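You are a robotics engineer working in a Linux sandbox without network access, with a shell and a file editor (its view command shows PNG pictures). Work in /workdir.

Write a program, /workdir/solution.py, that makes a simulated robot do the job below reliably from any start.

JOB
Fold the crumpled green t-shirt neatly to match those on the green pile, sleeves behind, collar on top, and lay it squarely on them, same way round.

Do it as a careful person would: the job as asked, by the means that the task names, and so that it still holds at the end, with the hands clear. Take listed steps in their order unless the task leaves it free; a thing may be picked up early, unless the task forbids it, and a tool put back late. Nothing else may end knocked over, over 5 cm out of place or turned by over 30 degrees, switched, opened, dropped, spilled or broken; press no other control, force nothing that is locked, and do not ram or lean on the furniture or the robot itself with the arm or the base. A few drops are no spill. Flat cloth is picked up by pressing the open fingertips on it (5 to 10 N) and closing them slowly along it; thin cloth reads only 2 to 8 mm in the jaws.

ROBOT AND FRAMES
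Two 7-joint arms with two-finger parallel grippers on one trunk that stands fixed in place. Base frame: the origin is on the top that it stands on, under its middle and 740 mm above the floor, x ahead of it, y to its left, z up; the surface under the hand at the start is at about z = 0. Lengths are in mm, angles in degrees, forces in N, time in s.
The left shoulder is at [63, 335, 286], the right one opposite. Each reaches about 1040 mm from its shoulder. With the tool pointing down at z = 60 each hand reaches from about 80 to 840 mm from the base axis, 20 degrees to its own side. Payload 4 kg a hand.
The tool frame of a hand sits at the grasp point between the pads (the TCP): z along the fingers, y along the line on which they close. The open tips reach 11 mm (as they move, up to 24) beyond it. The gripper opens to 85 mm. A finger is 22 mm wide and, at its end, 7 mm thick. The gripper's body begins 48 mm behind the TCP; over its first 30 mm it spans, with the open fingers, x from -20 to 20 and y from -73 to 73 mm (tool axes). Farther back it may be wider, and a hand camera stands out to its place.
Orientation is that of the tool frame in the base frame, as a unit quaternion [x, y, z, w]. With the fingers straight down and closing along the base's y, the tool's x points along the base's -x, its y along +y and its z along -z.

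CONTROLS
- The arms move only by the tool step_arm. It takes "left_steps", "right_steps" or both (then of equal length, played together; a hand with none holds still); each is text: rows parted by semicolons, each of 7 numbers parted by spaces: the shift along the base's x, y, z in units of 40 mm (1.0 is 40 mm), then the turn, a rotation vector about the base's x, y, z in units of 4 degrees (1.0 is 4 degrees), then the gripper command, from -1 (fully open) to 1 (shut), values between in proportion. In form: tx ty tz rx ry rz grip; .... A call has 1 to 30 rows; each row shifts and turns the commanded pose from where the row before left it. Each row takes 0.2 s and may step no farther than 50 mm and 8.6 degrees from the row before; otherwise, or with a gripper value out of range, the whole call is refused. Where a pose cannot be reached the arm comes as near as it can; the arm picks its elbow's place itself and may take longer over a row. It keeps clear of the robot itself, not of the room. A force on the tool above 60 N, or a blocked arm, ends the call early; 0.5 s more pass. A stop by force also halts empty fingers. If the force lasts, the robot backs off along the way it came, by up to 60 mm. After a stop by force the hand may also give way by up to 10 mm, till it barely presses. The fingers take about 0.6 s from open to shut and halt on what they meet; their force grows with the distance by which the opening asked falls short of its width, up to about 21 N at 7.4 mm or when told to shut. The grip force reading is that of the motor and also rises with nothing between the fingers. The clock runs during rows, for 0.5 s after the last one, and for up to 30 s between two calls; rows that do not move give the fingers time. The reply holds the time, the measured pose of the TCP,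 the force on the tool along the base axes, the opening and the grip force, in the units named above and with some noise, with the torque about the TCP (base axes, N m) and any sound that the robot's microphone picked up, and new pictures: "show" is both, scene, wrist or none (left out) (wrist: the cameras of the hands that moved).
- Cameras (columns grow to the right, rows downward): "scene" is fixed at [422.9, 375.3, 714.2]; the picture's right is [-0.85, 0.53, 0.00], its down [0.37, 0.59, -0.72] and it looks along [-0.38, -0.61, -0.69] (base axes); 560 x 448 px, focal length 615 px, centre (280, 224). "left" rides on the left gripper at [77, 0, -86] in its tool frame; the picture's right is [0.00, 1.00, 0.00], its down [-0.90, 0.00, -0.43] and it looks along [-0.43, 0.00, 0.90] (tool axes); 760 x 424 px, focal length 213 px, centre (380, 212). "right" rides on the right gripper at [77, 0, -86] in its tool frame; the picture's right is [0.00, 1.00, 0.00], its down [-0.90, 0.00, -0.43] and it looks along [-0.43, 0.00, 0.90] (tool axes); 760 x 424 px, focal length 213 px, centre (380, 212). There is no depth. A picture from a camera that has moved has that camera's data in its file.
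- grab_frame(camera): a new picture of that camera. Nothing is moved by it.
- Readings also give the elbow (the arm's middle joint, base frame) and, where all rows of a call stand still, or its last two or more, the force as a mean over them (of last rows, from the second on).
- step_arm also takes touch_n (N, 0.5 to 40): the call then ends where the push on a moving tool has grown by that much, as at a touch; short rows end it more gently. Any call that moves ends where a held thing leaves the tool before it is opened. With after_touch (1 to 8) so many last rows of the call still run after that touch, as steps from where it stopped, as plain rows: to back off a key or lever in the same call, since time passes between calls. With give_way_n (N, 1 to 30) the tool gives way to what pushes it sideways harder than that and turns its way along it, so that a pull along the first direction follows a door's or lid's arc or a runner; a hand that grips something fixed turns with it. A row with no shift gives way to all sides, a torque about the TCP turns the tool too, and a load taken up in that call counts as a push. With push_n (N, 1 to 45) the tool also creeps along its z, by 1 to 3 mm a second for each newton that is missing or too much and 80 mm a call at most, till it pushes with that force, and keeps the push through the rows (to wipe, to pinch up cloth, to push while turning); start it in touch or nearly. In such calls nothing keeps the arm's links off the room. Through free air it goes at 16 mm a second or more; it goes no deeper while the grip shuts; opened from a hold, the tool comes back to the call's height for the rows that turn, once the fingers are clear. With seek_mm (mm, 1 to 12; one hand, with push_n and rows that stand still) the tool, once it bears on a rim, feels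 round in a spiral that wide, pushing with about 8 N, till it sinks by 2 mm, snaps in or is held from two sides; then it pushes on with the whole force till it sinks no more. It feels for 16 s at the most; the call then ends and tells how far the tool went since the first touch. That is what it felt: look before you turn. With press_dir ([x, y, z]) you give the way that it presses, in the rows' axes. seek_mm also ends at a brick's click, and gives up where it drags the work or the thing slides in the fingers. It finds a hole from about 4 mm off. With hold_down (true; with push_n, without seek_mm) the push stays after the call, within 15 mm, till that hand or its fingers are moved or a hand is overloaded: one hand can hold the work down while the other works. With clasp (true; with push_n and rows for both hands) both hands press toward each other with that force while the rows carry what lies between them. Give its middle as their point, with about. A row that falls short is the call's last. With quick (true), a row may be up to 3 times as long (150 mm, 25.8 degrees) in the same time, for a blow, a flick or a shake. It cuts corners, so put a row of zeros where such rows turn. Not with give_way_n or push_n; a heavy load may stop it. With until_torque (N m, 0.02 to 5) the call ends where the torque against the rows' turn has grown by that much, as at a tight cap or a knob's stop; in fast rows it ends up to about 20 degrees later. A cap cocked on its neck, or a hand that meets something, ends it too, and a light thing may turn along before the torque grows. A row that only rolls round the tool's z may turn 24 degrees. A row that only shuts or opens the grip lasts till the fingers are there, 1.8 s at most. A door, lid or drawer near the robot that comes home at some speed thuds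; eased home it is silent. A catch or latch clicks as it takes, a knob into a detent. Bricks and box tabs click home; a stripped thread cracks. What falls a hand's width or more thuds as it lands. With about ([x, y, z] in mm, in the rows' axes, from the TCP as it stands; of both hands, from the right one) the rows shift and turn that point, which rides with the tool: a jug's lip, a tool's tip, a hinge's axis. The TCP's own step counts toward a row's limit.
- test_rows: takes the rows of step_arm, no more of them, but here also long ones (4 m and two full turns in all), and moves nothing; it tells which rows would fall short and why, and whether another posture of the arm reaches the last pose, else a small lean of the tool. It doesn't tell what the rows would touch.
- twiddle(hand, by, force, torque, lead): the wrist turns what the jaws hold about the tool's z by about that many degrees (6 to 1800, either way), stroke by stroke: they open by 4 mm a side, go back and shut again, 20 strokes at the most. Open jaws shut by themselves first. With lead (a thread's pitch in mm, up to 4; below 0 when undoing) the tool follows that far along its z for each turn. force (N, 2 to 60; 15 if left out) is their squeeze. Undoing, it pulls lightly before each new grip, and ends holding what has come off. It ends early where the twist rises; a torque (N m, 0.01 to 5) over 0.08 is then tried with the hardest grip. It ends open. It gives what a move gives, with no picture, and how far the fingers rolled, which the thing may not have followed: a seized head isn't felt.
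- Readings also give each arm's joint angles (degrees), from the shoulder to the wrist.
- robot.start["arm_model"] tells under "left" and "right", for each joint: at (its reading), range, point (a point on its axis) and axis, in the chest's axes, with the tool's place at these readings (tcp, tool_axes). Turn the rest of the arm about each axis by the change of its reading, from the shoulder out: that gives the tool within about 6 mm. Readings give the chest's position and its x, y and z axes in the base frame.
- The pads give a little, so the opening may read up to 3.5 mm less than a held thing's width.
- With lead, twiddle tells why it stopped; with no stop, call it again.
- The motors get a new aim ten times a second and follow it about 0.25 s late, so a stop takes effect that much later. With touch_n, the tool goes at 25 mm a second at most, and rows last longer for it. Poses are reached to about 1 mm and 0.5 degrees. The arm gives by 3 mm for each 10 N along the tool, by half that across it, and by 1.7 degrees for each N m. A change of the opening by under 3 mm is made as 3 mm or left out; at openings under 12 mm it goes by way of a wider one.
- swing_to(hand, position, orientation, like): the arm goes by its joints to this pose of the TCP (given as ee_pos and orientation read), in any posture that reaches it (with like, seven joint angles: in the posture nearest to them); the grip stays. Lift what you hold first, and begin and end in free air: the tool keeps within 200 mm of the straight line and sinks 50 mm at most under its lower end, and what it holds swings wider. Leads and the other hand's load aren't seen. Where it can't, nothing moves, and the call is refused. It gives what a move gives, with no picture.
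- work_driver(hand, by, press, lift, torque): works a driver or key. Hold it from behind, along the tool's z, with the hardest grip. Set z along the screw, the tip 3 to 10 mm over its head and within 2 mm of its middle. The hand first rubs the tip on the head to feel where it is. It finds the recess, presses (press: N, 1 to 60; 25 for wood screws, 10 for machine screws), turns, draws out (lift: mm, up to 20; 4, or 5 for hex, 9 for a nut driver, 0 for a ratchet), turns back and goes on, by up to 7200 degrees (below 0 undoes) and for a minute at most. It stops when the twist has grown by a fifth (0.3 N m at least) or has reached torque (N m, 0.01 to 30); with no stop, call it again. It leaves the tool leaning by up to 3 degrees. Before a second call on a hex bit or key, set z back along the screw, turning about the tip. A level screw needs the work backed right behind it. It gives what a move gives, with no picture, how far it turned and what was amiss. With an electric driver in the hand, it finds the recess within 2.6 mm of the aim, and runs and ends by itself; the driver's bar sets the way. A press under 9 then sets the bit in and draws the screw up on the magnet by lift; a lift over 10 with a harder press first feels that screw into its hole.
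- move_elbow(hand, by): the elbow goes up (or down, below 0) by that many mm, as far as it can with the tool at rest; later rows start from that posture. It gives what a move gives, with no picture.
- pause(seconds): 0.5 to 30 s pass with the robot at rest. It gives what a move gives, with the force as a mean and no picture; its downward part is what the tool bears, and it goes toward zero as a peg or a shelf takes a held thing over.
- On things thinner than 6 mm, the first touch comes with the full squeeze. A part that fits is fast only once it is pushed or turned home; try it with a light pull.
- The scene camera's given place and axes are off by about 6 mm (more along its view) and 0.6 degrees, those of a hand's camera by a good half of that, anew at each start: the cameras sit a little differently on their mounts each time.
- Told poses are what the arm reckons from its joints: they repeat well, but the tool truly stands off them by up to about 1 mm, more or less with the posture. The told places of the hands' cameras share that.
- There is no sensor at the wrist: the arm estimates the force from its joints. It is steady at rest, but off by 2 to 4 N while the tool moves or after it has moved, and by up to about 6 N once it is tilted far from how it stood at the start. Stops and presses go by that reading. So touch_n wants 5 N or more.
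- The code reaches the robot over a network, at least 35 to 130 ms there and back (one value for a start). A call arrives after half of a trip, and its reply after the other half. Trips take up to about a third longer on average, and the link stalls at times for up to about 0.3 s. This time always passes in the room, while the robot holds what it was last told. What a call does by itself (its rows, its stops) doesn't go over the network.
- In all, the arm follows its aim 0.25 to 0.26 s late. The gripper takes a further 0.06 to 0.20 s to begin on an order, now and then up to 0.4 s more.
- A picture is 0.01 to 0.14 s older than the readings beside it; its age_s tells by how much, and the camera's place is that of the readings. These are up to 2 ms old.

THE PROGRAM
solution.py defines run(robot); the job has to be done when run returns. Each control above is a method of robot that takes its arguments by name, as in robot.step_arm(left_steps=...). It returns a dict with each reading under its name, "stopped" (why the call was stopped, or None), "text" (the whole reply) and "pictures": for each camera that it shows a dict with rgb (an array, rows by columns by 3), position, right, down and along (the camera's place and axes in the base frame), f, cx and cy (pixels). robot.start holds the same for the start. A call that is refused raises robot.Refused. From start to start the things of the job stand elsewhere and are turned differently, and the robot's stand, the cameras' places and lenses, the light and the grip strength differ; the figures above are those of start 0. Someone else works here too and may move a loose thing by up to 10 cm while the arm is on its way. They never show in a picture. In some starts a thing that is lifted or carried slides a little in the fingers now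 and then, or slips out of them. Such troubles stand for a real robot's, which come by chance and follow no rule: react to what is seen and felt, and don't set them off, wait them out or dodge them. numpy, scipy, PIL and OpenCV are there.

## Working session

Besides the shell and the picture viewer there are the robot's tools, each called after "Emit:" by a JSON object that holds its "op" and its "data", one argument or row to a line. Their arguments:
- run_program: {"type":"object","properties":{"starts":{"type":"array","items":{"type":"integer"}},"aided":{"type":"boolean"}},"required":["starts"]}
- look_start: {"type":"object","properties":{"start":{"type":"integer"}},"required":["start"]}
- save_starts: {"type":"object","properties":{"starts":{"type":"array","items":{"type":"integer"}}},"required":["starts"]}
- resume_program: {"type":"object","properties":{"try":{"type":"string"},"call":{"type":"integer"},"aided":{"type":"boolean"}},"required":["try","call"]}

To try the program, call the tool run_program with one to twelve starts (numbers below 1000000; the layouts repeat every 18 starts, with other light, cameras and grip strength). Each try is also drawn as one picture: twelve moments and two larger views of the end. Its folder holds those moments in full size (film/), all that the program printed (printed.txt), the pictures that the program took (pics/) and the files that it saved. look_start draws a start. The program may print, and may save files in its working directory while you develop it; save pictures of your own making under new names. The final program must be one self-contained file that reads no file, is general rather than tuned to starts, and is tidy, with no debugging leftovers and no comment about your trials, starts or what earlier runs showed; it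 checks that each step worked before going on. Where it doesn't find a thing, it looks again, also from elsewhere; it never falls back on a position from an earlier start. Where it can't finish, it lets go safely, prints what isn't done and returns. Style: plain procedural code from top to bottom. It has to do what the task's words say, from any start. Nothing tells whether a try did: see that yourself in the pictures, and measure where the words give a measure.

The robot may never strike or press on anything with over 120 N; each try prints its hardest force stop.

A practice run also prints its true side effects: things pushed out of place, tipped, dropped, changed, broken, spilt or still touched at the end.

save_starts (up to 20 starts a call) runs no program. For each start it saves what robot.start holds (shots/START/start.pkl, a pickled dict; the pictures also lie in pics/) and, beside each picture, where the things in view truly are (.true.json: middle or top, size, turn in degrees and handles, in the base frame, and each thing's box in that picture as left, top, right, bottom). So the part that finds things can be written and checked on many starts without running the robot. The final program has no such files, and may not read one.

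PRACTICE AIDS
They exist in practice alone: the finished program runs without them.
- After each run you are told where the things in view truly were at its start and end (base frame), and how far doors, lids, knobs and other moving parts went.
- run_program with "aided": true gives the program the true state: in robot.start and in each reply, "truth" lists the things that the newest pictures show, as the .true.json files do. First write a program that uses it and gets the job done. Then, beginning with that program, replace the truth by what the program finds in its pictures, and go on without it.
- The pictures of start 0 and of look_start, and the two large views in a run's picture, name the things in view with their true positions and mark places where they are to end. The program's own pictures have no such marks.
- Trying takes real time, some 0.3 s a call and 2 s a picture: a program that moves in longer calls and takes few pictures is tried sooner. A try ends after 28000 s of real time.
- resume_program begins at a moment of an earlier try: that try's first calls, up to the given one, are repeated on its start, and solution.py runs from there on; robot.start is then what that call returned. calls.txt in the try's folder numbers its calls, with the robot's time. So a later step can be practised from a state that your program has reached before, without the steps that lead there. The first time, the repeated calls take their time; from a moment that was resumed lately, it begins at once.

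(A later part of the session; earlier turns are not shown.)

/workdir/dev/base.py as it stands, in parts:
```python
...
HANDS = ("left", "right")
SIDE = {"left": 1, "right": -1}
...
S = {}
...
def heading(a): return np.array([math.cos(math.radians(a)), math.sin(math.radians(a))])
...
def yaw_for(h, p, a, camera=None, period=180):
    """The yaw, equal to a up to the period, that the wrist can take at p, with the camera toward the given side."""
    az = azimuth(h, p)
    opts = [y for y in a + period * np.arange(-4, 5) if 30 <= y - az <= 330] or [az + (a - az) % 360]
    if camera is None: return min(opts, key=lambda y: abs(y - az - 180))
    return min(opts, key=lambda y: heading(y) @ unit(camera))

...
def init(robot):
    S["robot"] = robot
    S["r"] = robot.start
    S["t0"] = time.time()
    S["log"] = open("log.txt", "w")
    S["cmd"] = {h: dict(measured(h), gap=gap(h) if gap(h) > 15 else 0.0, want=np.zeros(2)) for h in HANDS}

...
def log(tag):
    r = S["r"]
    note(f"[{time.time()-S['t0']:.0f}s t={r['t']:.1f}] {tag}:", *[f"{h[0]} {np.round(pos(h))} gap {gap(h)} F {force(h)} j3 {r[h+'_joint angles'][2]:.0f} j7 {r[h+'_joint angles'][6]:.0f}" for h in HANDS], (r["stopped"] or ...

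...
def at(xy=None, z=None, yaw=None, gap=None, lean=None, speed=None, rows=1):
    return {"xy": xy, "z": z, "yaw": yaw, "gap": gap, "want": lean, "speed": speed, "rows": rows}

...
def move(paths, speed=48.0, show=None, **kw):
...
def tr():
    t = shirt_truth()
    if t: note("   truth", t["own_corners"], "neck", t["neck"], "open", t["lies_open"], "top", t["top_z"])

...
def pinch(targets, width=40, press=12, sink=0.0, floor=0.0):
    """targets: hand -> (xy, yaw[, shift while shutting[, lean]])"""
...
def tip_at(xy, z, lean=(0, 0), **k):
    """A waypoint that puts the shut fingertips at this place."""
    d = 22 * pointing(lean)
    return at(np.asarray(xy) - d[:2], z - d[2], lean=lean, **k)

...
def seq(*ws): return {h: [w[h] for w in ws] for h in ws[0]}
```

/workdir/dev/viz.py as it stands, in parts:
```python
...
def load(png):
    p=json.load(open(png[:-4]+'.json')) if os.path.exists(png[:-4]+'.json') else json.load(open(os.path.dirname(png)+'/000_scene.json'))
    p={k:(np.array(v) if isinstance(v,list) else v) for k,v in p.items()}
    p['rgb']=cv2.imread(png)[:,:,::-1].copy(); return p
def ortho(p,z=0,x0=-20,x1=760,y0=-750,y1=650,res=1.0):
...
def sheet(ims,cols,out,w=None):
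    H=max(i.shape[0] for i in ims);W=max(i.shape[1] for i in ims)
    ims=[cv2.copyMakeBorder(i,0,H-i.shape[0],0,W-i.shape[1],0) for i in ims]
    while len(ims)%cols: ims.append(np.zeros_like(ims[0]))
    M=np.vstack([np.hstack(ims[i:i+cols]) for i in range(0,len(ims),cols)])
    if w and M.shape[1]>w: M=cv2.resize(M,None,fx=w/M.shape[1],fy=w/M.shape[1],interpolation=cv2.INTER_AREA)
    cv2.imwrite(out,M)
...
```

```bash
cd /workdir && cat dev/e9.py dev/e10.py; cat dev/last.py dev/show.py dev/viz.py
```

```text
def run(robot):
    init(robot)
    X, Y = 354, 38
    o, a = np.array([259., 25.]), 3.3
    U, V = heading(a), heading(a + 90)
    P = lambda u, v: o + U * u + V * v
    F = 84 + 8
    for s, far, near in ((1, "right", "left"), (-1, "left", "right")):
        g = {far: (368, 138 - 14), near: (112, 215 - 14)}
        yaw = {far: yaw_for(far, P(g[far][0], s * g[far][1]), a, camera=-U), near: yaw_for(near, P(g[near][0], s * g[near][1]), a, camera=U)}
        note(yaw)
        pinch({h: (P(g[h][0], s * g[h][1]), yaw[h], -V * s * 16) for h in g}, width=36)
        L = 45 if s > 0 else 0
        l0 = {h: S["cmd"][h]["want"] for h in g}
        ws = []
        for t in (30, 60, 90, 120, 150, 180):
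            w = {}
            for h in g:
                r = g[h][1] - 18 - F
                lean = l0[h] * (1 - t / 180) + V * s * L * t / 180 * (1 if h == far else .7)
                w[h] = tip_at(P(g[h][0], s * (F + r * math.cos(math.radians(t)))), 3 + 9 * t / 180 + (12 + 0.6 * r) * math.sin(math.radians(t)), lean)
            ws.append(w)
        move(seq(*ws), speed=25, show="wrist"); log("over"); tr()
        move({h: [at(gap=30), at(S["cmd"][h]["p"][:2] - V * s * 25, S["cmd"][h]["p"][2] + 25, speed=12), at(z=140, lean=(0, 0))] for h in HANDS})
        overhead(X, Y)
    log("end")
def run(robot):
    init(robot)
    X, Y = 354, 38
    o, a = np.array([257., 26.]), 3.5
    U, V = heading(a), heading(a + 90)
    P = lambda u, v: o + U * u + V * v
    F = 199 + 10
    u0 = 388 - 16
    g = {h: SIDE[h] * 64 for h in HANDS}
    yaw = {h: yaw_for(h, P(u0, g[h]), a + 90, camera=V * SIDE[h]) for h in g}
    note(yaw)
    pinch({h: (P(u0, g[h]), yaw[h], -U * 18, -V * SIDE[h] * 10) for h in g}, width=40)
    ws = []
    r = u0 - 20 - F
    for t in (20, 40, 65, 90, 115, 140, 160, 180):
        ws.append({h: tip_at(P(F + r * math.cos(math.radians(t)), g[h] + SIDE[h] * 2), 3 + 22 * t / 180 + (0.8 * r) * math.sin(math.radians(t)), -V * SIDE[h] * 10 + U * 35 * t / 180) for h in g})
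    move(seq(*ws), speed=30, show="wrist"); log("over"); tr()
    move({h: [at(gap=30), at(S["cmd"][h]["p"][:2] - U * 25, S["cmd"][h]["p"][2] + 20, speed=12), at(z=160, lean=(0, 0))] for h in HANDS})
    move({"left": at((420, 300), 300, 180, 85, (0, 0)), "right": at((400, 30), 230, 180, 85, (0, 0))}, show="both"); tr()
    log("end")
import sys; sys.path.insert(0,'/workdir/dev')
from viz import *
import argparse
ap=argparse.ArgumentParser(); ap.add_argument('run',nargs='?'); ap.add_argument('-n',type=int,default=2); ap.add_argument('-c',type=int,default=2)
ap.add_argument('-b',default='100,700,-330,420'); ap.add_argument('-r',type=float,default=1.0); ap.add_argument('-q',action='store_true'); ap.add_argument('-i',default=None);ap.add_argument('-z',type=float,default=3)
a=ap.parse_args()
run=a.run or sorted(glob.glob('runs/*'))[-1]
if not a.q and os.path.exists(run+'/log.txt'): print(open(run+'/log.txt').read())
fs=[f for f in sorted(glob.glob(run+'/pics/*.png')) if 'scene' not in f]
print(run,[os.path.basename(f)[:5] for f in fs])
fs=[fs[int(i)] for i in a.i.split(',')] if a.i else fs[-a.n:]
b=[float(v) for v in a.b.split(',')]; ims=[]
for f in fs:
    im=ortho(load(f),a.z,*b,res=a.r); cv2.putText(im,os.path.basename(f),(40,30),0,.6,(0,0,255),2); ims.append(im)
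sheet(ims,a.c,'v/a.png',1600)
import sys,subprocess; sys.path.insert(0,'dev')
from viz import *
n=int(sys.argv[1])
subprocess.run(['python3','dev/last.py']+sys.argv[2:])
run=sorted(glob.glob('runs/*'))[-1]
s=sorted(glob.glob(run+'/pics/*scene.png'))[-n:]
if n: sheet([cv2.imread('v/a.png'),np.hstack([cv2.imread(f) for f in s])],1,'v/a.png',1600)
import sys, json, glob, os, pickle, numpy as np, cv2
def load(png):
    p=json.load(open(png[:-4]+'.json')) if os.path.exists(png[:-4]+'.json') else json.load(open(os.path.dirname(png)+'/000_scene.json'))
    p={k:(np.array(v) if isinstance(v,list) else v) for k,v in p.items()}
    p['rgb']=cv2.imread(png)[:,:,::-1].copy(); return p
def ortho(p,z=0,x0=-20,x1=760,y0=-750,y1=650,res=1.0):
    X,Y=np.meshgrid(np.arange(x1,x0,-res),np.arange(y1,y0,-res),indexing='ij')
    d=np.dstack([X,Y,np.full_like(X,z)])-p['position']
    w=d@p['along']; w=np.where(w>1,w,1e-3)
    u=p['cx']+p['f']*(d@p['right'])/w; v=p['cy']+p['f']*(d@p['down'])/w
    im=cv2.remap(p['rgb'],u.astype(np.float32)-.5,v.astype(np.float32)-.5,cv2.INTER_CUBIC)
    im=im[:,:,::-1].copy()
    for x in range(int(np.ceil(x0/100))*100,int(x1),100):
        r=int((x1-x)/res); cv2.putText(im,str(x),(0,r),0,.4,(0,255,255))
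        for y in range(int(np.ceil(y0/100))*100,int(y1),100):
            c=int((y1-y)/res); cv2.drawMarker(im,(c,r),(0,255,255),cv2.MARKER_CROSS,5)
    for y in range(int(np.ceil(y0/100))*100,int(y1),100):
        cv2.putText(im,str(y),(int((y1-y)/res),12),0,.4,(0,255,255))
    return im
def sheet(ims,cols,out,w=None):
    H=max(i.shape[0] for i in ims);W=max(i.shape[1] for i in ims)
    ims=[cv2.copyMakeBorder(i,0,H-i.shape[0],0,W-i.shape[1],0) for i in ims]
    while len(ims)%cols: ims.append(np.zeros_like(ims[0]))
    M=np.vstack([np.hstack(ims[i:i+cols]) for i in range(0,len(ims),cols)])
    if w and M.shape[1]>w: M=cv2.resize(M,None,fx=w/M.shape[1],fy=w/M.shape[1],interpolation=cv2.INTER_AREA)
    cv2.imwrite(out,M)
if __name__=='__main__':
    run=sys.argv[1]; cols=int(sys.argv[2]); ims=[]
    for a in sys.argv[3:]:
        o=a.startswith('o')
        for f in sorted(glob.glob(f'{run}/pics/{a[1:] if o else a}.png')):
            im=ortho(load(f),x0=40,x1=720,y0=-520,y1=380,res=1.25) if o else cv2.imread(f)
            cv2.putText(im,os.path.basename(f),(40,30),0,.6,(0,0,255),2); ims.append(im)
    sheet(ims,cols,'v/a.png',1600)
```

```bash
cd /workdir && ls runs/013_start2 runs/013_start2/film; cat runs/013_start2/calls.txt | tail -30; cat shots/2/pics/000_scene.true.json; for i in 1 2 3 4 5 6 7 8; do echo "--- e$i"; cat dev/e$i.py; done
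```

```text
runs/013_start2:
calls.txt
film
film.png
log.txt
pics
printed.txt
solution.py

runs/013_start2/film:
00_136s.png
01_145s.png
02_145s.png
03_155s.png
04_167s.png
05_177s.png
06_177s.png
07_187s.png
08_197s.png
09_200s.png
10_200s.png
11_200s.png
30 110.4 s step_arm
31 112.4 s step_arm
32 117.6 s step_arm
33 120.4 s step_arm
34 123.1 s step_arm
35 125.1 s step_arm
36 127.2 s step_arm
37 128.8 s step_arm
38 130.8 s step_arm
39 133.7 s step_arm
40 135.8 s step_arm
41 138.7 s step_arm
42 144.8 s step_arm
43 146.3 s step_arm
44 148.3 s step_arm
45 152.0 s step_arm
46 155.3 s step_arm
47 160.6 s step_arm
48 167.2 s step_arm
49 168.9 s step_arm
50 170.8 s step_arm
51 173.8 s step_arm
52 176.7 s step_arm
53 181.7 s step_arm
54 185.0 s step_arm
55 186.6 s step_arm
56 188.6 s step_arm
57 193.6 s step_arm
58 196.6 s step_arm
59 199.8 s step_arm
{"time_s": 0.0, "things": [{"name": "green t-shirt", "centre": [335.0, -83.0, 22.0], "corners": [[285.0, 12.0, 13.0], [217.0, -64.0, 10.0], [361.0, -170.0, 26.0], [443.0, -67.0, 9.0]], "top_z": 61.0, "own_corners": [[295.0, -144.0, 17.0], [288.0, -113.0, 2.0], [347.0, -110.0, 1.0], [252.0, -1.0, 1.0]], "lies_open": 0.23, "neck": [363.0, -57.0, 4.0], "box": [75, 297, 249, 402]}, {"name": "folded purple t-shirt", "centre": [604.0, -246.0, 30.0], "size": [180.0, 199.0, 20.0], "yaw": -89.0, "tilt": 0, "foot_top_z": [18.0, 43.0], "box": [0, 320, 4, 350]}, {"name": "folded purple t-shirt", "centre": [610.0, -252.0, 10.0], "size": [180.0, 199.0, 20.0], "yaw": -91.0, "tilt": 0, "foot_top_z": [-2.0, 22.0]}, {"name": "folded green t-shirt", "centre": [334.0, -382.0, 51.0], "size": [180.0, 199.0, 20.0], "yaw": -90.0, "tilt": 0, "foot_top_z": [41.0, 61.0], "box": [28, 194, 160, 268]}, {"name": "folded green t-shirt", "centre": [329.0, -381.0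, 30.0], "size": [180.0, 199.0, 20.0], "yaw": -89.0, "tilt": 0, "foot_top_z": [18.0, 43.0], "box": [34, 232, 165, 278]}, {"name": "folded green t-shirt", "centre": [335.0, -387.0, 10.0], "size": [180.0, 199.0, 20.0], "yaw": -91.0, "tilt": 0, "foot_top_z": [-2.0, 22.0], "box": [33, 244, 160, 288]}, {"name": "peg basket", "centre": [625.0, 310.0, 25.0], "size": [160.0, 170.0, 50.0], "yaw": -90.0, "tilt": 0, "foot_top_z": [0.0, 50.0]}]}--- e1
def run(robot):
    init(robot)
    print(type(robot.start.get("truth")), robot.start.get("truth"))
    print([a for a in dir(robot) if not a.startswith('_')])
    c = np.array(shirt_truth()["centre"])
    move(left=((c[0]+45, c[1], 130), tool(0, -8)), right=((330, -482, 200), tool(0,-8)), show="wrist")
    log("look")
    keep(S["r"]["pictures"]["left"], "a_left"); keep(S["r"]["pictures"]["right"], "a_pile")
    move(left=((c[0]+50, c[1], 420), tool(0, -8)), right=((380, -482, 450), tool(0,-8)), show="wrist")
    log("look high")
    keep(S["r"]["pictures"]["left"], "b_left"); keep(S["r"]["pictures"]["right"], "b_right")
    move(left=((c[0], c[1]+20, 90), tool(0, 0), opening(50)))
    log("above")
    move(left=((c[0], c[1]+20, 35),))
    log("down")
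    move(left=(None,None,1), hold=4)
    log("shut")
    move(left=((c[0]+50, c[1]+20, 550),), right=((c[0]+50, c[1]-330, 300), tool(0,0,60)), show="both")
    log("lift")
    print(shirt_truth())
    print(S["r"]["text"])
--- e2
def heap_frame():
    t = shirt_truth()
    c = np.array(t["centre"][:2]); e = np.array(t["own_corners"][3][:2]) - np.array(t["own_corners"][0][:2])
    a = math.degrees(math.atan2(e[1], e[0]) - math.atan2(147, 22))
    R = Rot.from_euler("z", a, degrees=True).as_matrix()[:2, :2]
    return (lambda p: c + R @ (np.array(p) - [295, -144])), a, c

def overhead(y=-60, x=430):
    move(left=((x, y + 150, 430), tool(0, -10), -1), right=((x, y - 200, 430), tool(0, -10), -1), show="wrist")
    print(shirt_truth())

def run(robot):
    init(robot)
    f, a, c = heap_frame()
    mode = {(295, -144): 0, (295, -155): 1, (343, -76): 2}[tuple(int(v) for v in c)]
    if mode == 0: p, yaw = f((208, -79)), a - 45
    if mode == 1: p, yaw = f((250, -175)), a + 25
    if mode == 2: p, yaw = f((385, -172)), a
    move(right=((400, -450, 350), tool()))
    pinch({"left": (p, yaw)})
    move(left=[((*p, 150),), ((350, 0, 400), tool(0, 20)), ((400, 50, 650), tool(0, 45))], right=((400, -400, 300), tool(90, 35)), hold=4, show="both")
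    log("lift"); print(shirt_truth())
    move(left=[((330, -200, 520), tool(0, 20)), ((330, -100, 330), tool(0, 0)), ((330, 100, 130),), ((330, 230, 50),)], right=((400, -450, 350), tool()))
    log("laid")
    move(left=(None, None, opening(50)), hold=2)
    move(left=((330, 230, 200),))
    overhead()
    log("end")
--- e3
def pile_truth():
    return [o for o in S["robot"].start["truth"] if o["name"] == "folded green t-shirt"][0]["centre"]

def tip_of(m, frm, inset=18):
    P = np.c_[GX[m], GY[m]]
    d = np.linalg.norm(P - frm, axis=1)
    tip = P[d > d.max() - 3].mean(0)
    near = P[np.linalg.norm(P - tip, axis=1) < 40]
    inward = unit(near.mean(0) - tip)
    return tip + inward * inset, bearing(inward)

def run(robot):
    init(robot)
    g = pile_truth(); X = g[0] + 20; Y = g[1] + 440; ymin = g[1] + 115
    r = move(left=((X + 110, Y + 90, 400), tool(0, -10), -1), right=((X + 110, Y - 240, 400), tool(0, -10), -1), show="wrist")
    m = shirt_mask(r["pictures"].values(), ymin); tr()
    c = np.array([GX[m].mean(), GY[m].mean()])
    p, a = tip_of(m, c)
    print("tip", p, a)
    h = "left"
    move(right=((X + 100, Y - 380, 300), tool(0)))
    pinch({h: (p, pick_yaw(h, a))})
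    for k in range(2):
        s = SIDE[h]; o = OTHER[h]
        move(**{h: [((*pos(h)[:2], 200),), ((X, Y - s * 60, 420),), ((X, Y - s * 190, 540),), ((X, Y - s * 160, 460),), ((X, Y + s * 50, 230),), ((X, Y + s * 290, 70),)],
                o: [((X + 100, Y - s * 380, 300), tool(0), -1)]})
        log("laid")
        r = move(**{o: ((X + 110, Y - s * 100, 330), tool(0, -10))}, show="wrist"); tr()
        m = shirt_mask([r["pictures"][o]], ymin)
        p, a = tip_of(m, pos(h)[:2])
        print("tip", p, a, "length", np.linalg.norm(p - pos(h)[:2]))
        pinch({o: (p, pick_yaw(o, a))})
        if k == 0:
            move(**{h: [(None, None, opening(50)), (None,), (None,), ((*pos(h)[:2], 250),)]})
        h = o
    L = np.linalg.norm((pos("left") - pos("right"))[:2])
    def both(x, z, w=L): return {h: ((x, Y + SIDE[h] * w / 2, z),) for h in HANDS}
    def seq(*ws): return {h: [w[h] for w in ws] for h in HANDS}
    move(**seq(both(X, 200), both(X + 150, 380)), hold=2, show="both"); log("up"); tr()
    move(**seq(both(X + 130, 250), both(X - 110, 60)))
    log("down")
    move(**{h: [(None, None, opening(50)), (None,), (None,), ((*pos(h)[:2], 200),)] for h in HANDS})
    r = move(left=((X + 110, Y + 170, 400), tool(0, -10), -1), right=((X + 110, Y - 170, 400), tool(0, -10), -1), show="wrist"); tr()
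    log("end")
--- e4
def pair(c, a, w):
    """a: bearing from the right hand to the left"""
    return {h: np.array(c, float) + SIDE[h] * w / 2 * heading(a) for h in HANDS}

def run(robot):
    init(robot)
    X, Y = 354, 58
    note(S["cmd"])
    pl, pr = np.array([235., 262.]), np.array([490., -48.])
    yl, yr = yaw_for("left", pl, 160), yaw_for("right", pr, 10)
    pinch({"left": (pl, yl), "right": (pr, yr)})
    a0 = bearing(pl - pr); w = 395
    def both(c, z, a):
        P = pair(c, a, w)
        return {"left": at(P["left"], z, yl + a - a0), "right": at(P["right"], z, yr + a - a0)}
    def seq(*ws): return {h: [w[h] for w in ws] for h in HANDS}
    move(seq(both((pl + pr) / 2, 200, a0), both((X + 70, Y - 130), 390, 175), both((X + 70, Y - 130), 390, 175)), show="both"); log("up"); tr()
    move(seq(both((X + 70, Y - 110), 300, 175), both((X + 70, Y + 130), 50, 175)))
    log("down")
    let_go(HANDS)
    overhead(X, Y)
    log("end")
--- e5
def run(robot):
    init(robot)
    X, Y = 354, 38
    pl, pr = np.array([526., -72.]), np.array([285., -30.])
    a0 = bearing(pl - pr); w = 250
    yl, yr = yaw_for("left", pl, a0, camera=(1, 0)), yaw_for("right", pr, a0, camera=(-1, 0))
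    yl, yr = a0 + 180, a0 + 0 + 360 - 180
    note(yl, yr, a0)
    pinch({"left": (pl, yl), "right": (pr, yr)})
    def both(c, z, a, **k):
        P = pair(c, a, w)
        return {"left": at(P["left"], z, yl + a - a0, **k), "right": at(P["right"], z, yr + a - a0, **k)}
    move(seq(both((pl + pr) / 2, 60, a0)), show="wrist")
    move(seq(both((400, 20), 200, a0), both((330, Y), 430, 45), both((260, Y), 430, 90), both((260, Y), 430, 90, rows=3)), show="scene"); log("up"); tr()
    move(seq(both((300, Y), 330, 90), both((560, Y), 60, 90), both((600, Y), 35, 90)))
    log("down")
    let_go(HANDS)
    overhead(X, Y)
    log("end")
--- e6
def run(robot):
    init(robot)
    X, Y = 354, 38
    o, a = np.array([245., 7.]), 5.0
    U, V = heading(a), heading(a + 90)
    P = lambda u, v: o + U * u + V * v
    F = 86
    for s, far, near in ((1, "right", "left"), (-1, "left", "right")):
        g = {far: (360, 140), near: (105, 180 if s > 0 else 165)}
        cam = {far: V * s, near: V * s}
        yaw = {h: yaw_for(h, P(g[h][0], s * g[h][1]), a + 90, camera=cam[h]) for h in g}
        note(yaw)
        pinch({far: (P(g[far][0], s * g[far][1]), yaw[far], -U * 18), near: (P(g[near][0], s * g[near][1]), yaw[near], U * 0)})
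        g[far] = (342, 140)
        L = 45 if s > 0 else 0
        ws = []
        for t in (30, 60, 90, 120, 150, 180):
            w = {}
            for h in g:
                r = g[h][1] - F
                lean = V * s * L * t / 180 * (1 if h == far else .5)
                w[h] = tip_at(P(g[h][0], s * (F + r * math.cos(math.radians(t)))), 4 + 10 * t / 180 + 0.75 * r * math.sin(math.radians(t)), lean)
            ws.append(w)
        move(seq(*ws), speed=25, show="both"); log("over"); tr()
        let_go(HANDS)
        overhead(X, Y)
    log("end")
--- e7
def run(robot):
    init(robot)
    X, Y = 354, 38
    pl, pr = np.array([632., 178.]), np.array([207., 213.])
    a0 = bearing(pl - pr)
    yl, yr = yaw_for("left", pl, -23 + 90, camera=(0, 1)), yaw_for("right", pr, 16 + 90, camera=(0, -1))
    yl = 67
    note(yl, yr, a0)
    il, ir = heading(157), heading(16)
    pinch({"left": (pl, yl, il * 16), "right": (pr, yr, ir * 16, (0, 15))}, width=36)
    w = np.linalg.norm(pl + 16 * il - pr - 16 * ir) + 5
    def both(c, z, a, w=w, **k):
        P = pair(c, a, w)
        return {"left": at(P["left"], z, yl + a - a0, lean=(0, 0), **k), "right": at(P["right"], z, yr + a - a0, lean=(0, 0), **k)}
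    move(seq(both((420, 100), 200, 20), both((450, Y), 390, 60), both((520, Y), 390, 90), both((520, Y), 390, 90, rows=3)), show="scene"); log("up"); tr()
    move(seq(both((500, Y), 310, 90), both((330, Y), 80, 90), both((300, Y), 30, 90, speed=25)), show="scene")
    log("down")
    let_go(HANDS)
    overhead(X, Y)
    log("end")
--- e8
def run(robot):
    init(robot)
    X, Y = 354, 38
    pl, pr = np.array([530., 182.]), np.array([514., -78.])
    yl, yr = 180, 180
    pinch({"left": (pl, yl, (0, -16)), "right": (pr, yr, (0, 16))}, width=36)
    w = np.linalg.norm(pl - pr) - 32 + 6
    def both(c, z, a, w=w, **k):
        P = pair(c, a, w)
        return {"left": at(P["left"], z, lean=(0, 0), **k), "right": at(P["right"], z, lean=(0, 0), **k)}
    move(seq(both((545, 50), 90, 90), both((600, 45), 70, 90), both((625, 45), 27, 90)), speed=25)
    log("down")
    move({h: [at(pos(h)[:2] + (0, 14 * SIDE[h]), 25, gap=34, rows=4), at(z=130)] for h in HANDS})
    overhead(X, Y)
    log("end")
```

View /workdir/start0/pics/000_scene.png

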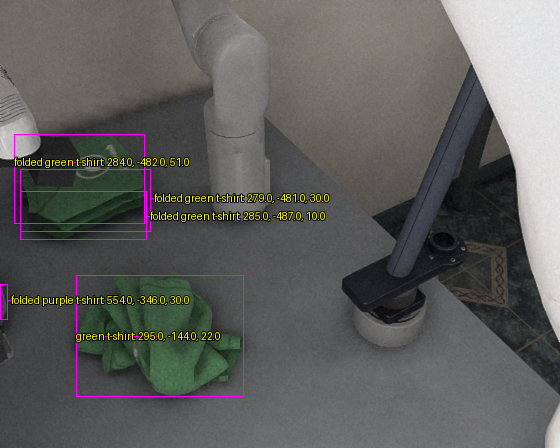

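```bash
cd /workdir && python3 - <<'E'
import sys; sys.path.insert(0,'dev')
from viz import *
import glob
print(sorted(glob.glob('runs/013_start2/pics/*.png')))
print(sorted(glob.glob('runs/002_start1/pics/*.png')))
print(sorted(glob.glob('runs/003_start0/pics/*.png')))
print(glob.glob('pics/*'))
E
python3 dev/last.py -n 2 -c 2 -b 150,520,-150,200 -r 0.5 -z 30
```

```text
['runs/013_start2/pics/080_left.png', 'runs/013_start2/pics/080_right.png', 'runs/013_start2/pics/085_left.png', 'runs/013_start2/pics/085_right.png', 'runs/013_start2/pics/088_left.png', 'runs/013_start2/pics/088_right.png', 'runs/013_start2/pics/088_scene.png']
['runs/002_start1/pics/000_left.png', 'runs/002_start1/pics/000_right.png', 'runs/002_start1/pics/000_scene.png']
['runs/003_start0/pics/000_left.png', 'runs/003_start0/pics/000_right.png', 'runs/003_start0/pics/000_scene.png', 'runs/003_start0/pics/001_left.png', 'runs/003_start0/pics/001_right.png', 'runs/003_start0/pics/002_left.png', 'runs/003_start0/pics/002_right.png', 'runs/003_start0/pics/008_left.png', 'runs/003_start0/pics/008_right.png', 'runs/003_start0/pics/008_scene.png']
[]
{'left': np.float64(273.5), 'right': np.float64(93.5)}
[12s t=186.6] pressed: l [625. 116.  28.] gap 40.4 F [-1.   0.2  4.7] j3 2 j7 -99 r [634. -18.  29.] gap 40.8 F [-0.2 -0.8  5.8] j3 4 j7 -102 
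[26s t=188.6] shut: l [608. 115.  30.] gap 6.8 F [-1.3 -0.5  6. ] j3 2 j7 -99 r [617. -20.  31.] gap 4.0 F [ 2.1 -0.3  5.1] j3 3 j7 -101 
[58s t=193.6] over: l [306.  98.  44.] gap 6.0 F [-0.3 -0.9  2.5] j3 34 j7 -130 r [315. -41.  43.] gap 3.6 F [ 1.1 -0.2 -0.3] j3 32 j7 -142 
   truth [[320.0, 94.0, 22.0], [323.0, -48.0, 28.0], [372.0, 25.0, 20.0], [374.0, 2.0, 7.0]] neck [280.0, 14.0, 2.0] open 0.26 top 51.0
   truth [[290.0, 82.0, 31.0], [310.0, -50.0, 13.0], [373.0, 24.0, 19.0], [374.0, 2.0, 7.0]] neck [281.0, 15.0, 2.0] open 0.26 top 48.0
[77s t=199.8] end: l [421. 300. 302.] gap 85.2 F [-1.8 -1.4 -1. ] j3 42 j7 4 r [401.  30. 230.] gap 85.2 F [-0.3 -0.3  0.4] j3 4 j7 -45 

runs/013_start2 ['080_l', '080_r', '085_l', '085_r', '088_l', '088_r']
```

View /workdir/v/a.png

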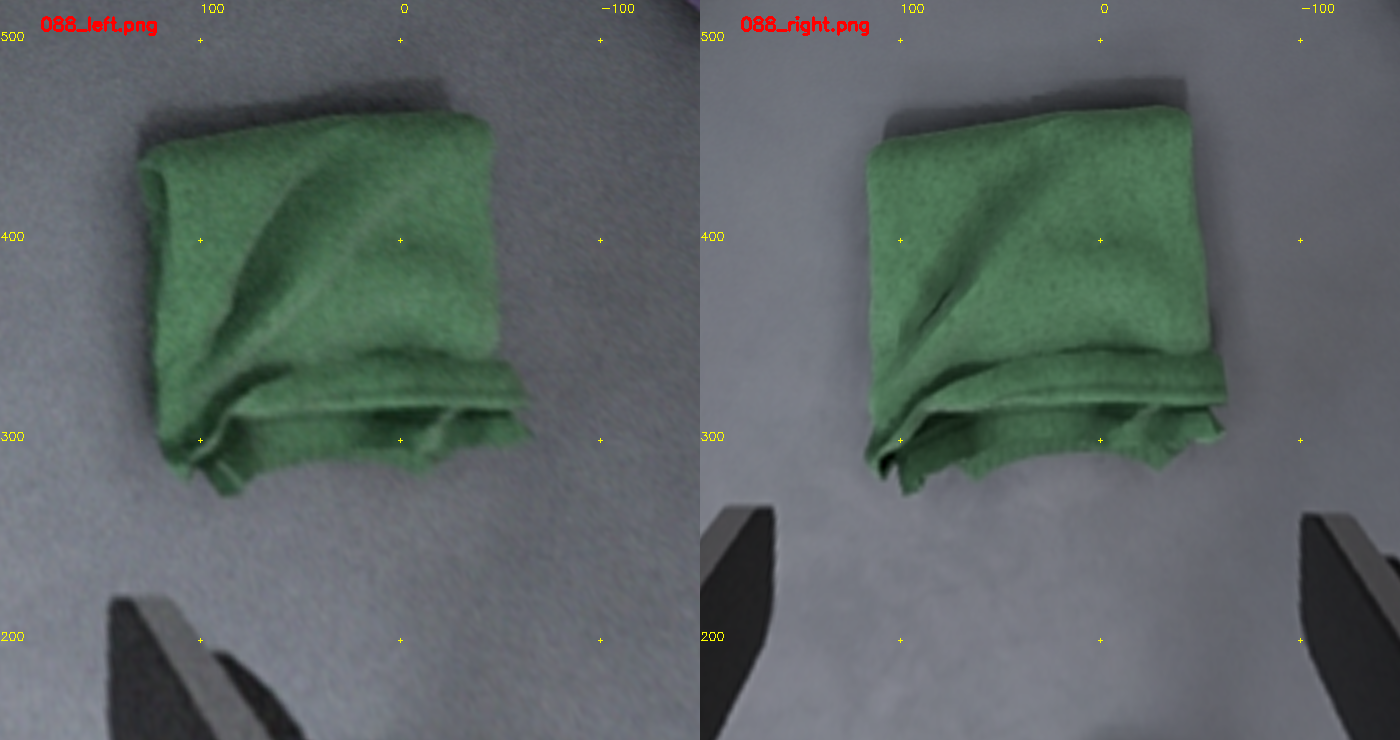

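```bash
cd /workdir && python3 - <<'E'
import sys; sys.path.insert(0,'dev')
from viz import *
a=ortho(load('runs/003_start0/pics/001_right.png'),58,150,420,-620,-340,0.45)
b=ortho(load('runs/013_start2/pics/080_right.png'),12,220,680,-110,190,0.76)
c=ortho(load('runs/012_start2/pics/'+sorted(os.listdir('runs/012_start2/pics'))[1]),3,200,700,-250,300,0.83)
sheet([np.hstack([cv2.resize(i,None,fx=600/i.shape[0],fy=600/i.shape[0]) for i in (a,b,c)])],1,'v/a.png',1700)
E
```

```text
(no output)
```

View /workdir/v/a.png

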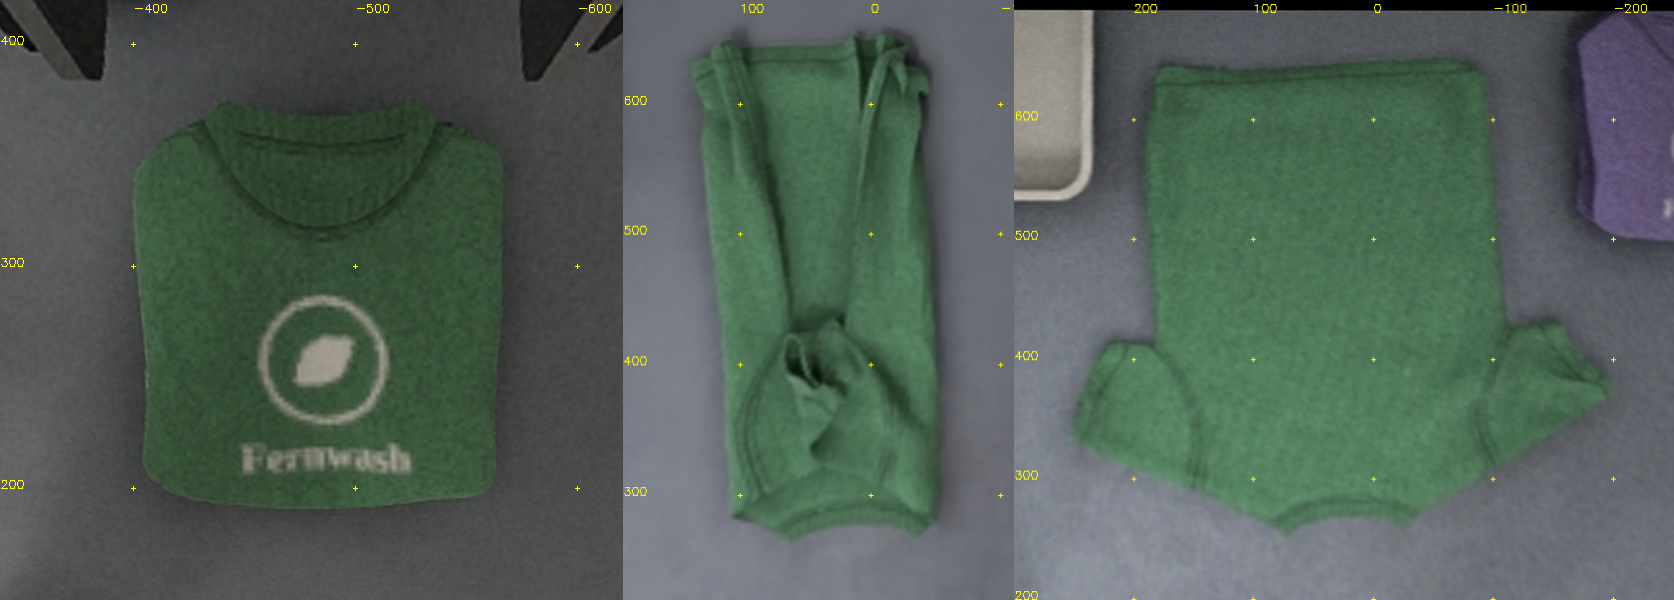

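```bash
cd /workdir && cat > dev/e11.py <<'E'
def run(robot):
    init(robot)
    o, a = np.array([259., 22.]), 3.5
    U, V = heading(a), heading(a + 90)
    P = lambda u, v: o + U * u + V * v
    g = {h: SIDE[h] * 68 for h in HANDS}
    yaw = {h: yaw_for(h, P(0, g[h]), a + 90, camera=V * SIDE[h]) for h in g}
    u0 = 36
    pinch({h: (P(u0 - 20, g[h]), yaw[h], U * 18, -V * SIDE[h] * 10) for h in g}, width=40)
    D = 100
    out = {h: -V * SIDE[h] * 10 for h in g}
    move({h: [tip_at(P(u0 - 10, g[h] + SIDE[h] * 2), 30, out[h]), tip_at(P(u0 - D + 5, g[h] + SIDE[h] * 2), 30, out[h])] for h in g}, speed=20, show="wrist"); log("drag"); tr()
    end = 388 + 15 - u0
    F = (u0 + end) / 2 - D; r = (end - u0) / 2
    ws = []
    for t in (20, 40, 65, 90, 115, 140, 160, 180):
        ws.append({h: tip_at(P(F - r * math.cos(math.radians(t)), g[h] + SIDE[h] * 2), 3 + 20 * t / 180 + (0.92 * r) * math.sin(math.radians(t)), out[h] - U * 22 * t / 180) for h in g})
    move(seq(*ws), speed=30, show="wrist"); log("over"); tr()
    move({h: [at(gap=30), at(S["cmd"][h]["p"][:2] + U * 25, S["cmd"][h]["p"][2] + 20, speed=12), at(z=160, lean=(0, 0))] for h in HANDS})
    move({"left": at((420, 280), 150, 90, 85, (0, -30)), "right": at((480, 30), 230, 180, 85, (0, 0))}, show="both"); tr()
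    log("end")
E
cat dev/base.py dev/e11.py > solution.py
```

```text
(no output)
```

Emit:
{"op": "resume_program", "data": {
  "try": "012_start2",
  "call": 53,
  "aided": true
}}

```text
start 2: the program ran to its end; ended at 203 s after 7 calls; force stops 0; side effects: none; picture: runs/014_start2/film.png
truly, at the start (base frame, mm): green t-shirt middle [335.0, -83.0, 22.0], its own corners (two of the hem, then the upper outer ends) [[295.0, -144.0, 17.0], [288.0, -113.0, 2.0], [347.0, -110.0, 1.0], [252.0, -1.0, 1.0]], the middle of its top edge [363.0, -57.0, 4.0], 23% lying open; folded purple t-shirt middle [604.0, -246.0, 30.0], turned -89.0 degrees; folded purple t-shirt middle [610.0, -252.0, 10.0], turned -91.0 degrees; folded green t-shirt middle [334.0, -382.0, 51.0], turned -90.0 degrees; folded green t-shirt middle [329.0, -381.0, 30.0], turned -89.0 degrees; folded green t-shirt middle [335.0, -387.0, 10.0], turned -91.0 degrees; peg basket middle [625.0, 310.0, 25.0], turned -90.0 degrees
truly, at the end (base frame, mm): green t-shirt middle [437.0, -6.0, 16.0], its own corners (two of the hem, then the upper outer ends) [[556.0, 69.0, 24.0], [540.0, -62.0, 24.0], [432.0, 29.0, 5.0], [444.0, 6.0, 24.0]], the middle of its top edge [470.0, -62.0, 26.0], 30% lying open; peg basket middle [625.0, 310.0, 25.0], turned -90.0 degrees; guest tray middle [355.0, 530.0, 13.0], turned -90.0 degrees; folded purple t-shirt middle [604.0, -246.0, 30.0], turned -89.0 degrees; folded purple t-shirt middle [610.0, -252.0, 10.0], turned -91.0 degrees
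```

```bash
cd /workdir && python3 dev/last.py -n 4 -c 2 -b 120,680,-180,220 -r 0.8 -z 20 && python3 - <<'E'
import sys; sys.path.insert(0,'dev')
from viz import *
sheet([cv2.imread('v/a.png'),cv2.imread('runs/014_start2/film.png')],2,'v/a.png',2000)
E
```

```text
[9s t=186.6] pressed: l [271.  95.  26.] gap 40.4 F [-0.5  0.   4. ] j3 -12 j7 -124 r [280. -48.  26.] gap 40.4 F [ 0.2 -0.1  4.7] j3 -9 j7 -116 
[18s t=188.6] shut: l [288.  96.  28.] gap 0.0 F [-1.6 -0.1  3.9] j3 -12 j7 -122 r [297. -46.  28.] gap 2.0 F [-0.6 -1.   3. ] j3 -8 j7 -115 
[26s t=190.5] drag: l [195.  93.  52.] gap 0.0 F [-0.1 -0.8 -0.5] j3 -6 j7 -133 r [204. -55.  51.] gap 2.0 F [0.6 0.2 0.3] j3 -9 j7 -121 
   truth [[569.0, 64.0, 25.0], [539.0, -66.0, 26.0], [289.0, 3.0, 21.0], [285.0, -18.0, 7.0]] neck [193.0, 1.0, 8.0] open 0.51 top 38.0
[45s t=195.0] over: l [529. 113.  44.] gap 0.0 F [ 1.  -0.2 -0.7] j3 -7 j7 -104 r [538. -34.  43.] gap 2.0 F [ 0.3 -0.5  0.4] j3 -2 j7 -104 
   truth [[556.0, 70.0, 24.0], [539.0, -62.0, 24.0], [433.0, 29.0, 5.0], [447.0, 5.0, 21.0]] neck [472.0, -62.0, 25.0] open 0.3 top 56.0
   truth [[556.0, 69.0, 24.0], [540.0, -62.0, 24.0], [432.0, 29.0, 5.0], [444.0, 6.0, 24.0]] neck [470.0, -62.0, 26.0] open 0.3 top 54.0
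[58s t=202.7] end: l [421. 280. 152.] gap 83.6 F [ 0.1 -0.1  0.6] j3 -73 j7 71 r [480.  32. 229.] gap 85.2 F [ 1.6 -1.   0.6] j3 -15 j7 -48 

runs/014_start2 ['081_l', '081_r', '086_l', '086_r', '087_l', '087_r', '090_l', '090_r']
```

View /workdir/v/a.png

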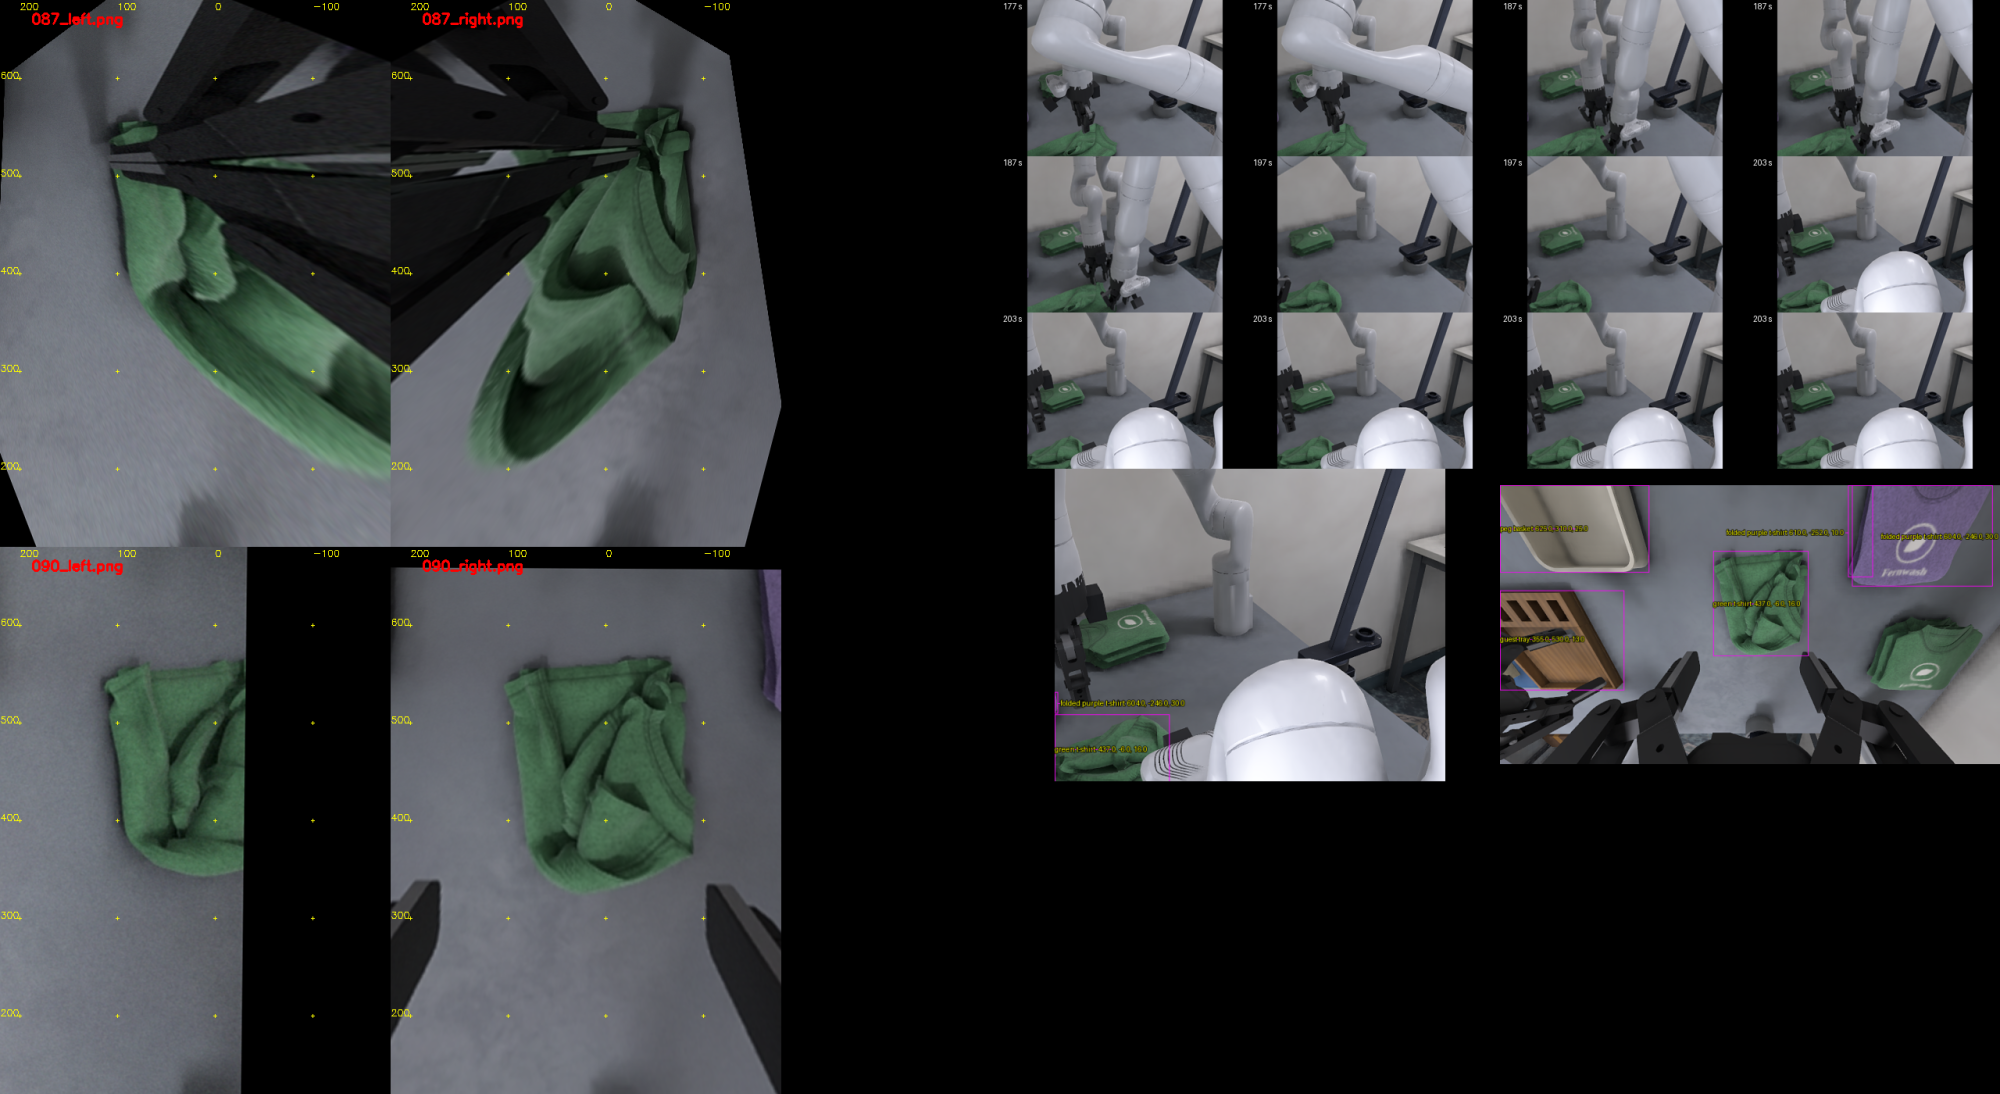

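```bash
cd /workdir && sed -i 's/u0 = 36/u0 = 46/; s/^    pinch({h: (P(u0 - 20, g\[h\]), yaw\[h\], U \* 18, -V \* SIDE\[h\] \* 10) for h in g}, width=40)/    if not pinch({h: (P(u0 - 22, g[h]), yaw[h], U * 20, -V * SIDE[h] * 10) for h in g}, width=44, sink=0.7): return/' dev/e11.py && sed -i 's/at((420, 280), 150, 90, 85, (0, -30))/at((450, 200), 130, 270, 85, (0, 0))/' dev/e11.py && cat dev/base.py dev/e11.py > solution.py; grep -n pinch dev/e11.py
```

```text
9:    if not pinch({h: (P(u0 - 22, g[h]), yaw[h], U * 20, -V * SIDE[h] * 10) for h in g}, width=44, sink=0.7): return
```

Emit:
{"op": "resume_program", "data": {
  "try": "012_start2",
  "call": 53,
  "aided": true
}}

```text
start 2: the program ran to its end; ended at 202 s after 7 calls; force stops 0; side effects: none; picture: runs/015_start2/film.png
truly, at the start (base frame, mm): green t-shirt middle [335.0, -83.0, 22.0], its own corners (two of the hem, then the upper outer ends) [[295.0, -144.0, 17.0], [288.0, -113.0, 2.0], [347.0, -110.0, 1.0], [252.0, -1.0, 1.0]], the middle of its top edge [363.0, -57.0, 4.0], 23% lying open; folded purple t-shirt middle [604.0, -246.0, 30.0], turned -89.0 degrees; folded purple t-shirt middle [610.0, -252.0, 10.0], turned -91.0 degrees; folded green t-shirt middle [334.0, -382.0, 51.0], turned -90.0 degrees; folded green t-shirt middle [329.0, -381.0, 30.0], turned -89.0 degrees; folded green t-shirt middle [335.0, -387.0, 10.0], turned -91.0 degrees; peg basket middle [625.0, 310.0, 25.0], turned -90.0 degrees
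truly, at the end (base frame, mm): green t-shirt middle [440.0, 3.0, 16.0], its own corners (two of the hem, then the upper outer ends) [[560.0, 75.0, 25.0], [556.0, -54.0, 23.0], [428.0, 35.0, 9.0], [432.0, -3.0, 17.0]], the middle of its top edge [470.0, -34.0, 32.0], 30% lying open; peg basket middle [625.0, 310.0, 25.0], turned -90.0 degrees; guest tray middle [355.0, 530.0, 13.0], turned -90.0 degrees; folded purple t-shirt middle [604.0, -246.0, 30.0], turned -89.0 degrees; folded purple t-shirt middle [610.0, -252.0, 10.0], turned -91.0 degrees
```

```bash
cd /workdir && python3 dev/last.py -n 4 -c 4 -b 300,620,-150,170 -r 0.8 -z 25
```

```text
[9s t=186.6] pressed: l [280.  94.  26.] gap 44.8 F [ 0.2 -0.1  9.2] j3 -12 j7 -121 r [288. -47.  25.] gap 44.8 F [ 0.  -0.3  5.7] j3 -9 j7 -114 
[22s t=188.6] shut: l [299.  96.  29.] gap 1.6 F [-3.1 -1.5  8.9] j3 -12 j7 -120 r [308. -46.  28.] gap 4.4 F [-0.2  0.2  3.2] j3 -8 j7 -113 
[35s t=190.6] drag: l [205.  93.  52.] gap 0.0 F [-0.3 -0.5  0.5] j3 -7 j7 -128 r [215. -55.  52.] gap 4.0 F [0.1 0.1 0.7] j3 -9 j7 -123 
   truth [[571.0, 69.0, 25.0], [542.0, -60.0, 26.0], [291.0, 6.0, 23.0], [289.0, -16.0, 8.0]] neck [201.0, -4.0, 15.0] open 0.52 top 39.0
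[67s t=195.7] over: l [518. 112.  45.] gap 0.0 F [ 1.  -0.2 -0.3] j3 -8 j7 -105 r [528. -35.  43.] gap 3.6 F [ 0.5 -0.1  0.4] j3 -3 j7 -105 
   truth [[560.0, 74.0, 24.0], [546.0, -54.0, 25.0], [430.0, 34.0, 9.0], [435.0, -4.0, 16.0]] neck [473.0, -35.0, 29.0] open 0.3 top 70.0
   truth [[560.0, 75.0, 25.0], [556.0, -54.0, 23.0], [428.0, 35.0, 9.0], [432.0, -3.0, 17.0]] neck [470.0, -34.0, 32.0] open 0.3 top 67.0
[78s t=201.6] end: l [449. 200. 131.] gap 85.2 F [-1.6 -2.1 -1.4] j3 -2 j7 -109 r [480.  31. 231.] gap 85.2 F [ 1.  -0.2 -0.2] j3 -16 j7 -48 

runs/015_start2 ['081_l', '081_r', '086_l', '086_r', '087_l', '087_r', '090_l', '090_r']
```

View /workdir/v/a.png

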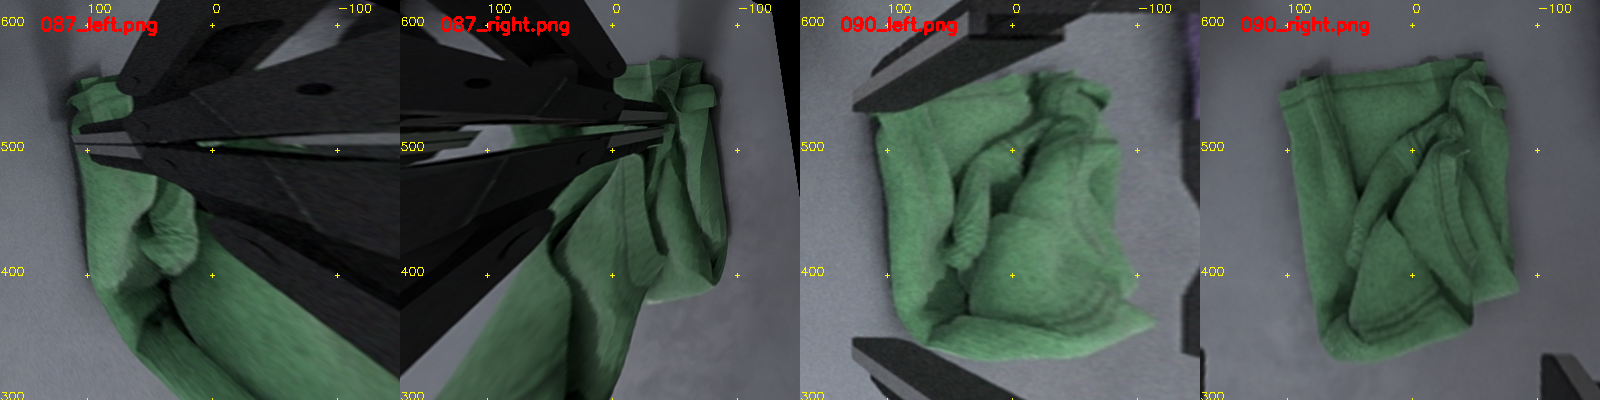

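```bash
cd /workdir && python3 - <<'E'
import sys; sys.path.insert(0,'dev')
from viz import *
sheet([cv2.imread(f'runs/{r}_start2/pics/086_{h}.png')[60:424,130:630] for r in ('014','015') for h in ('left','right')],4,'v/a.png',2000)
E
```

```text
(no output)
```

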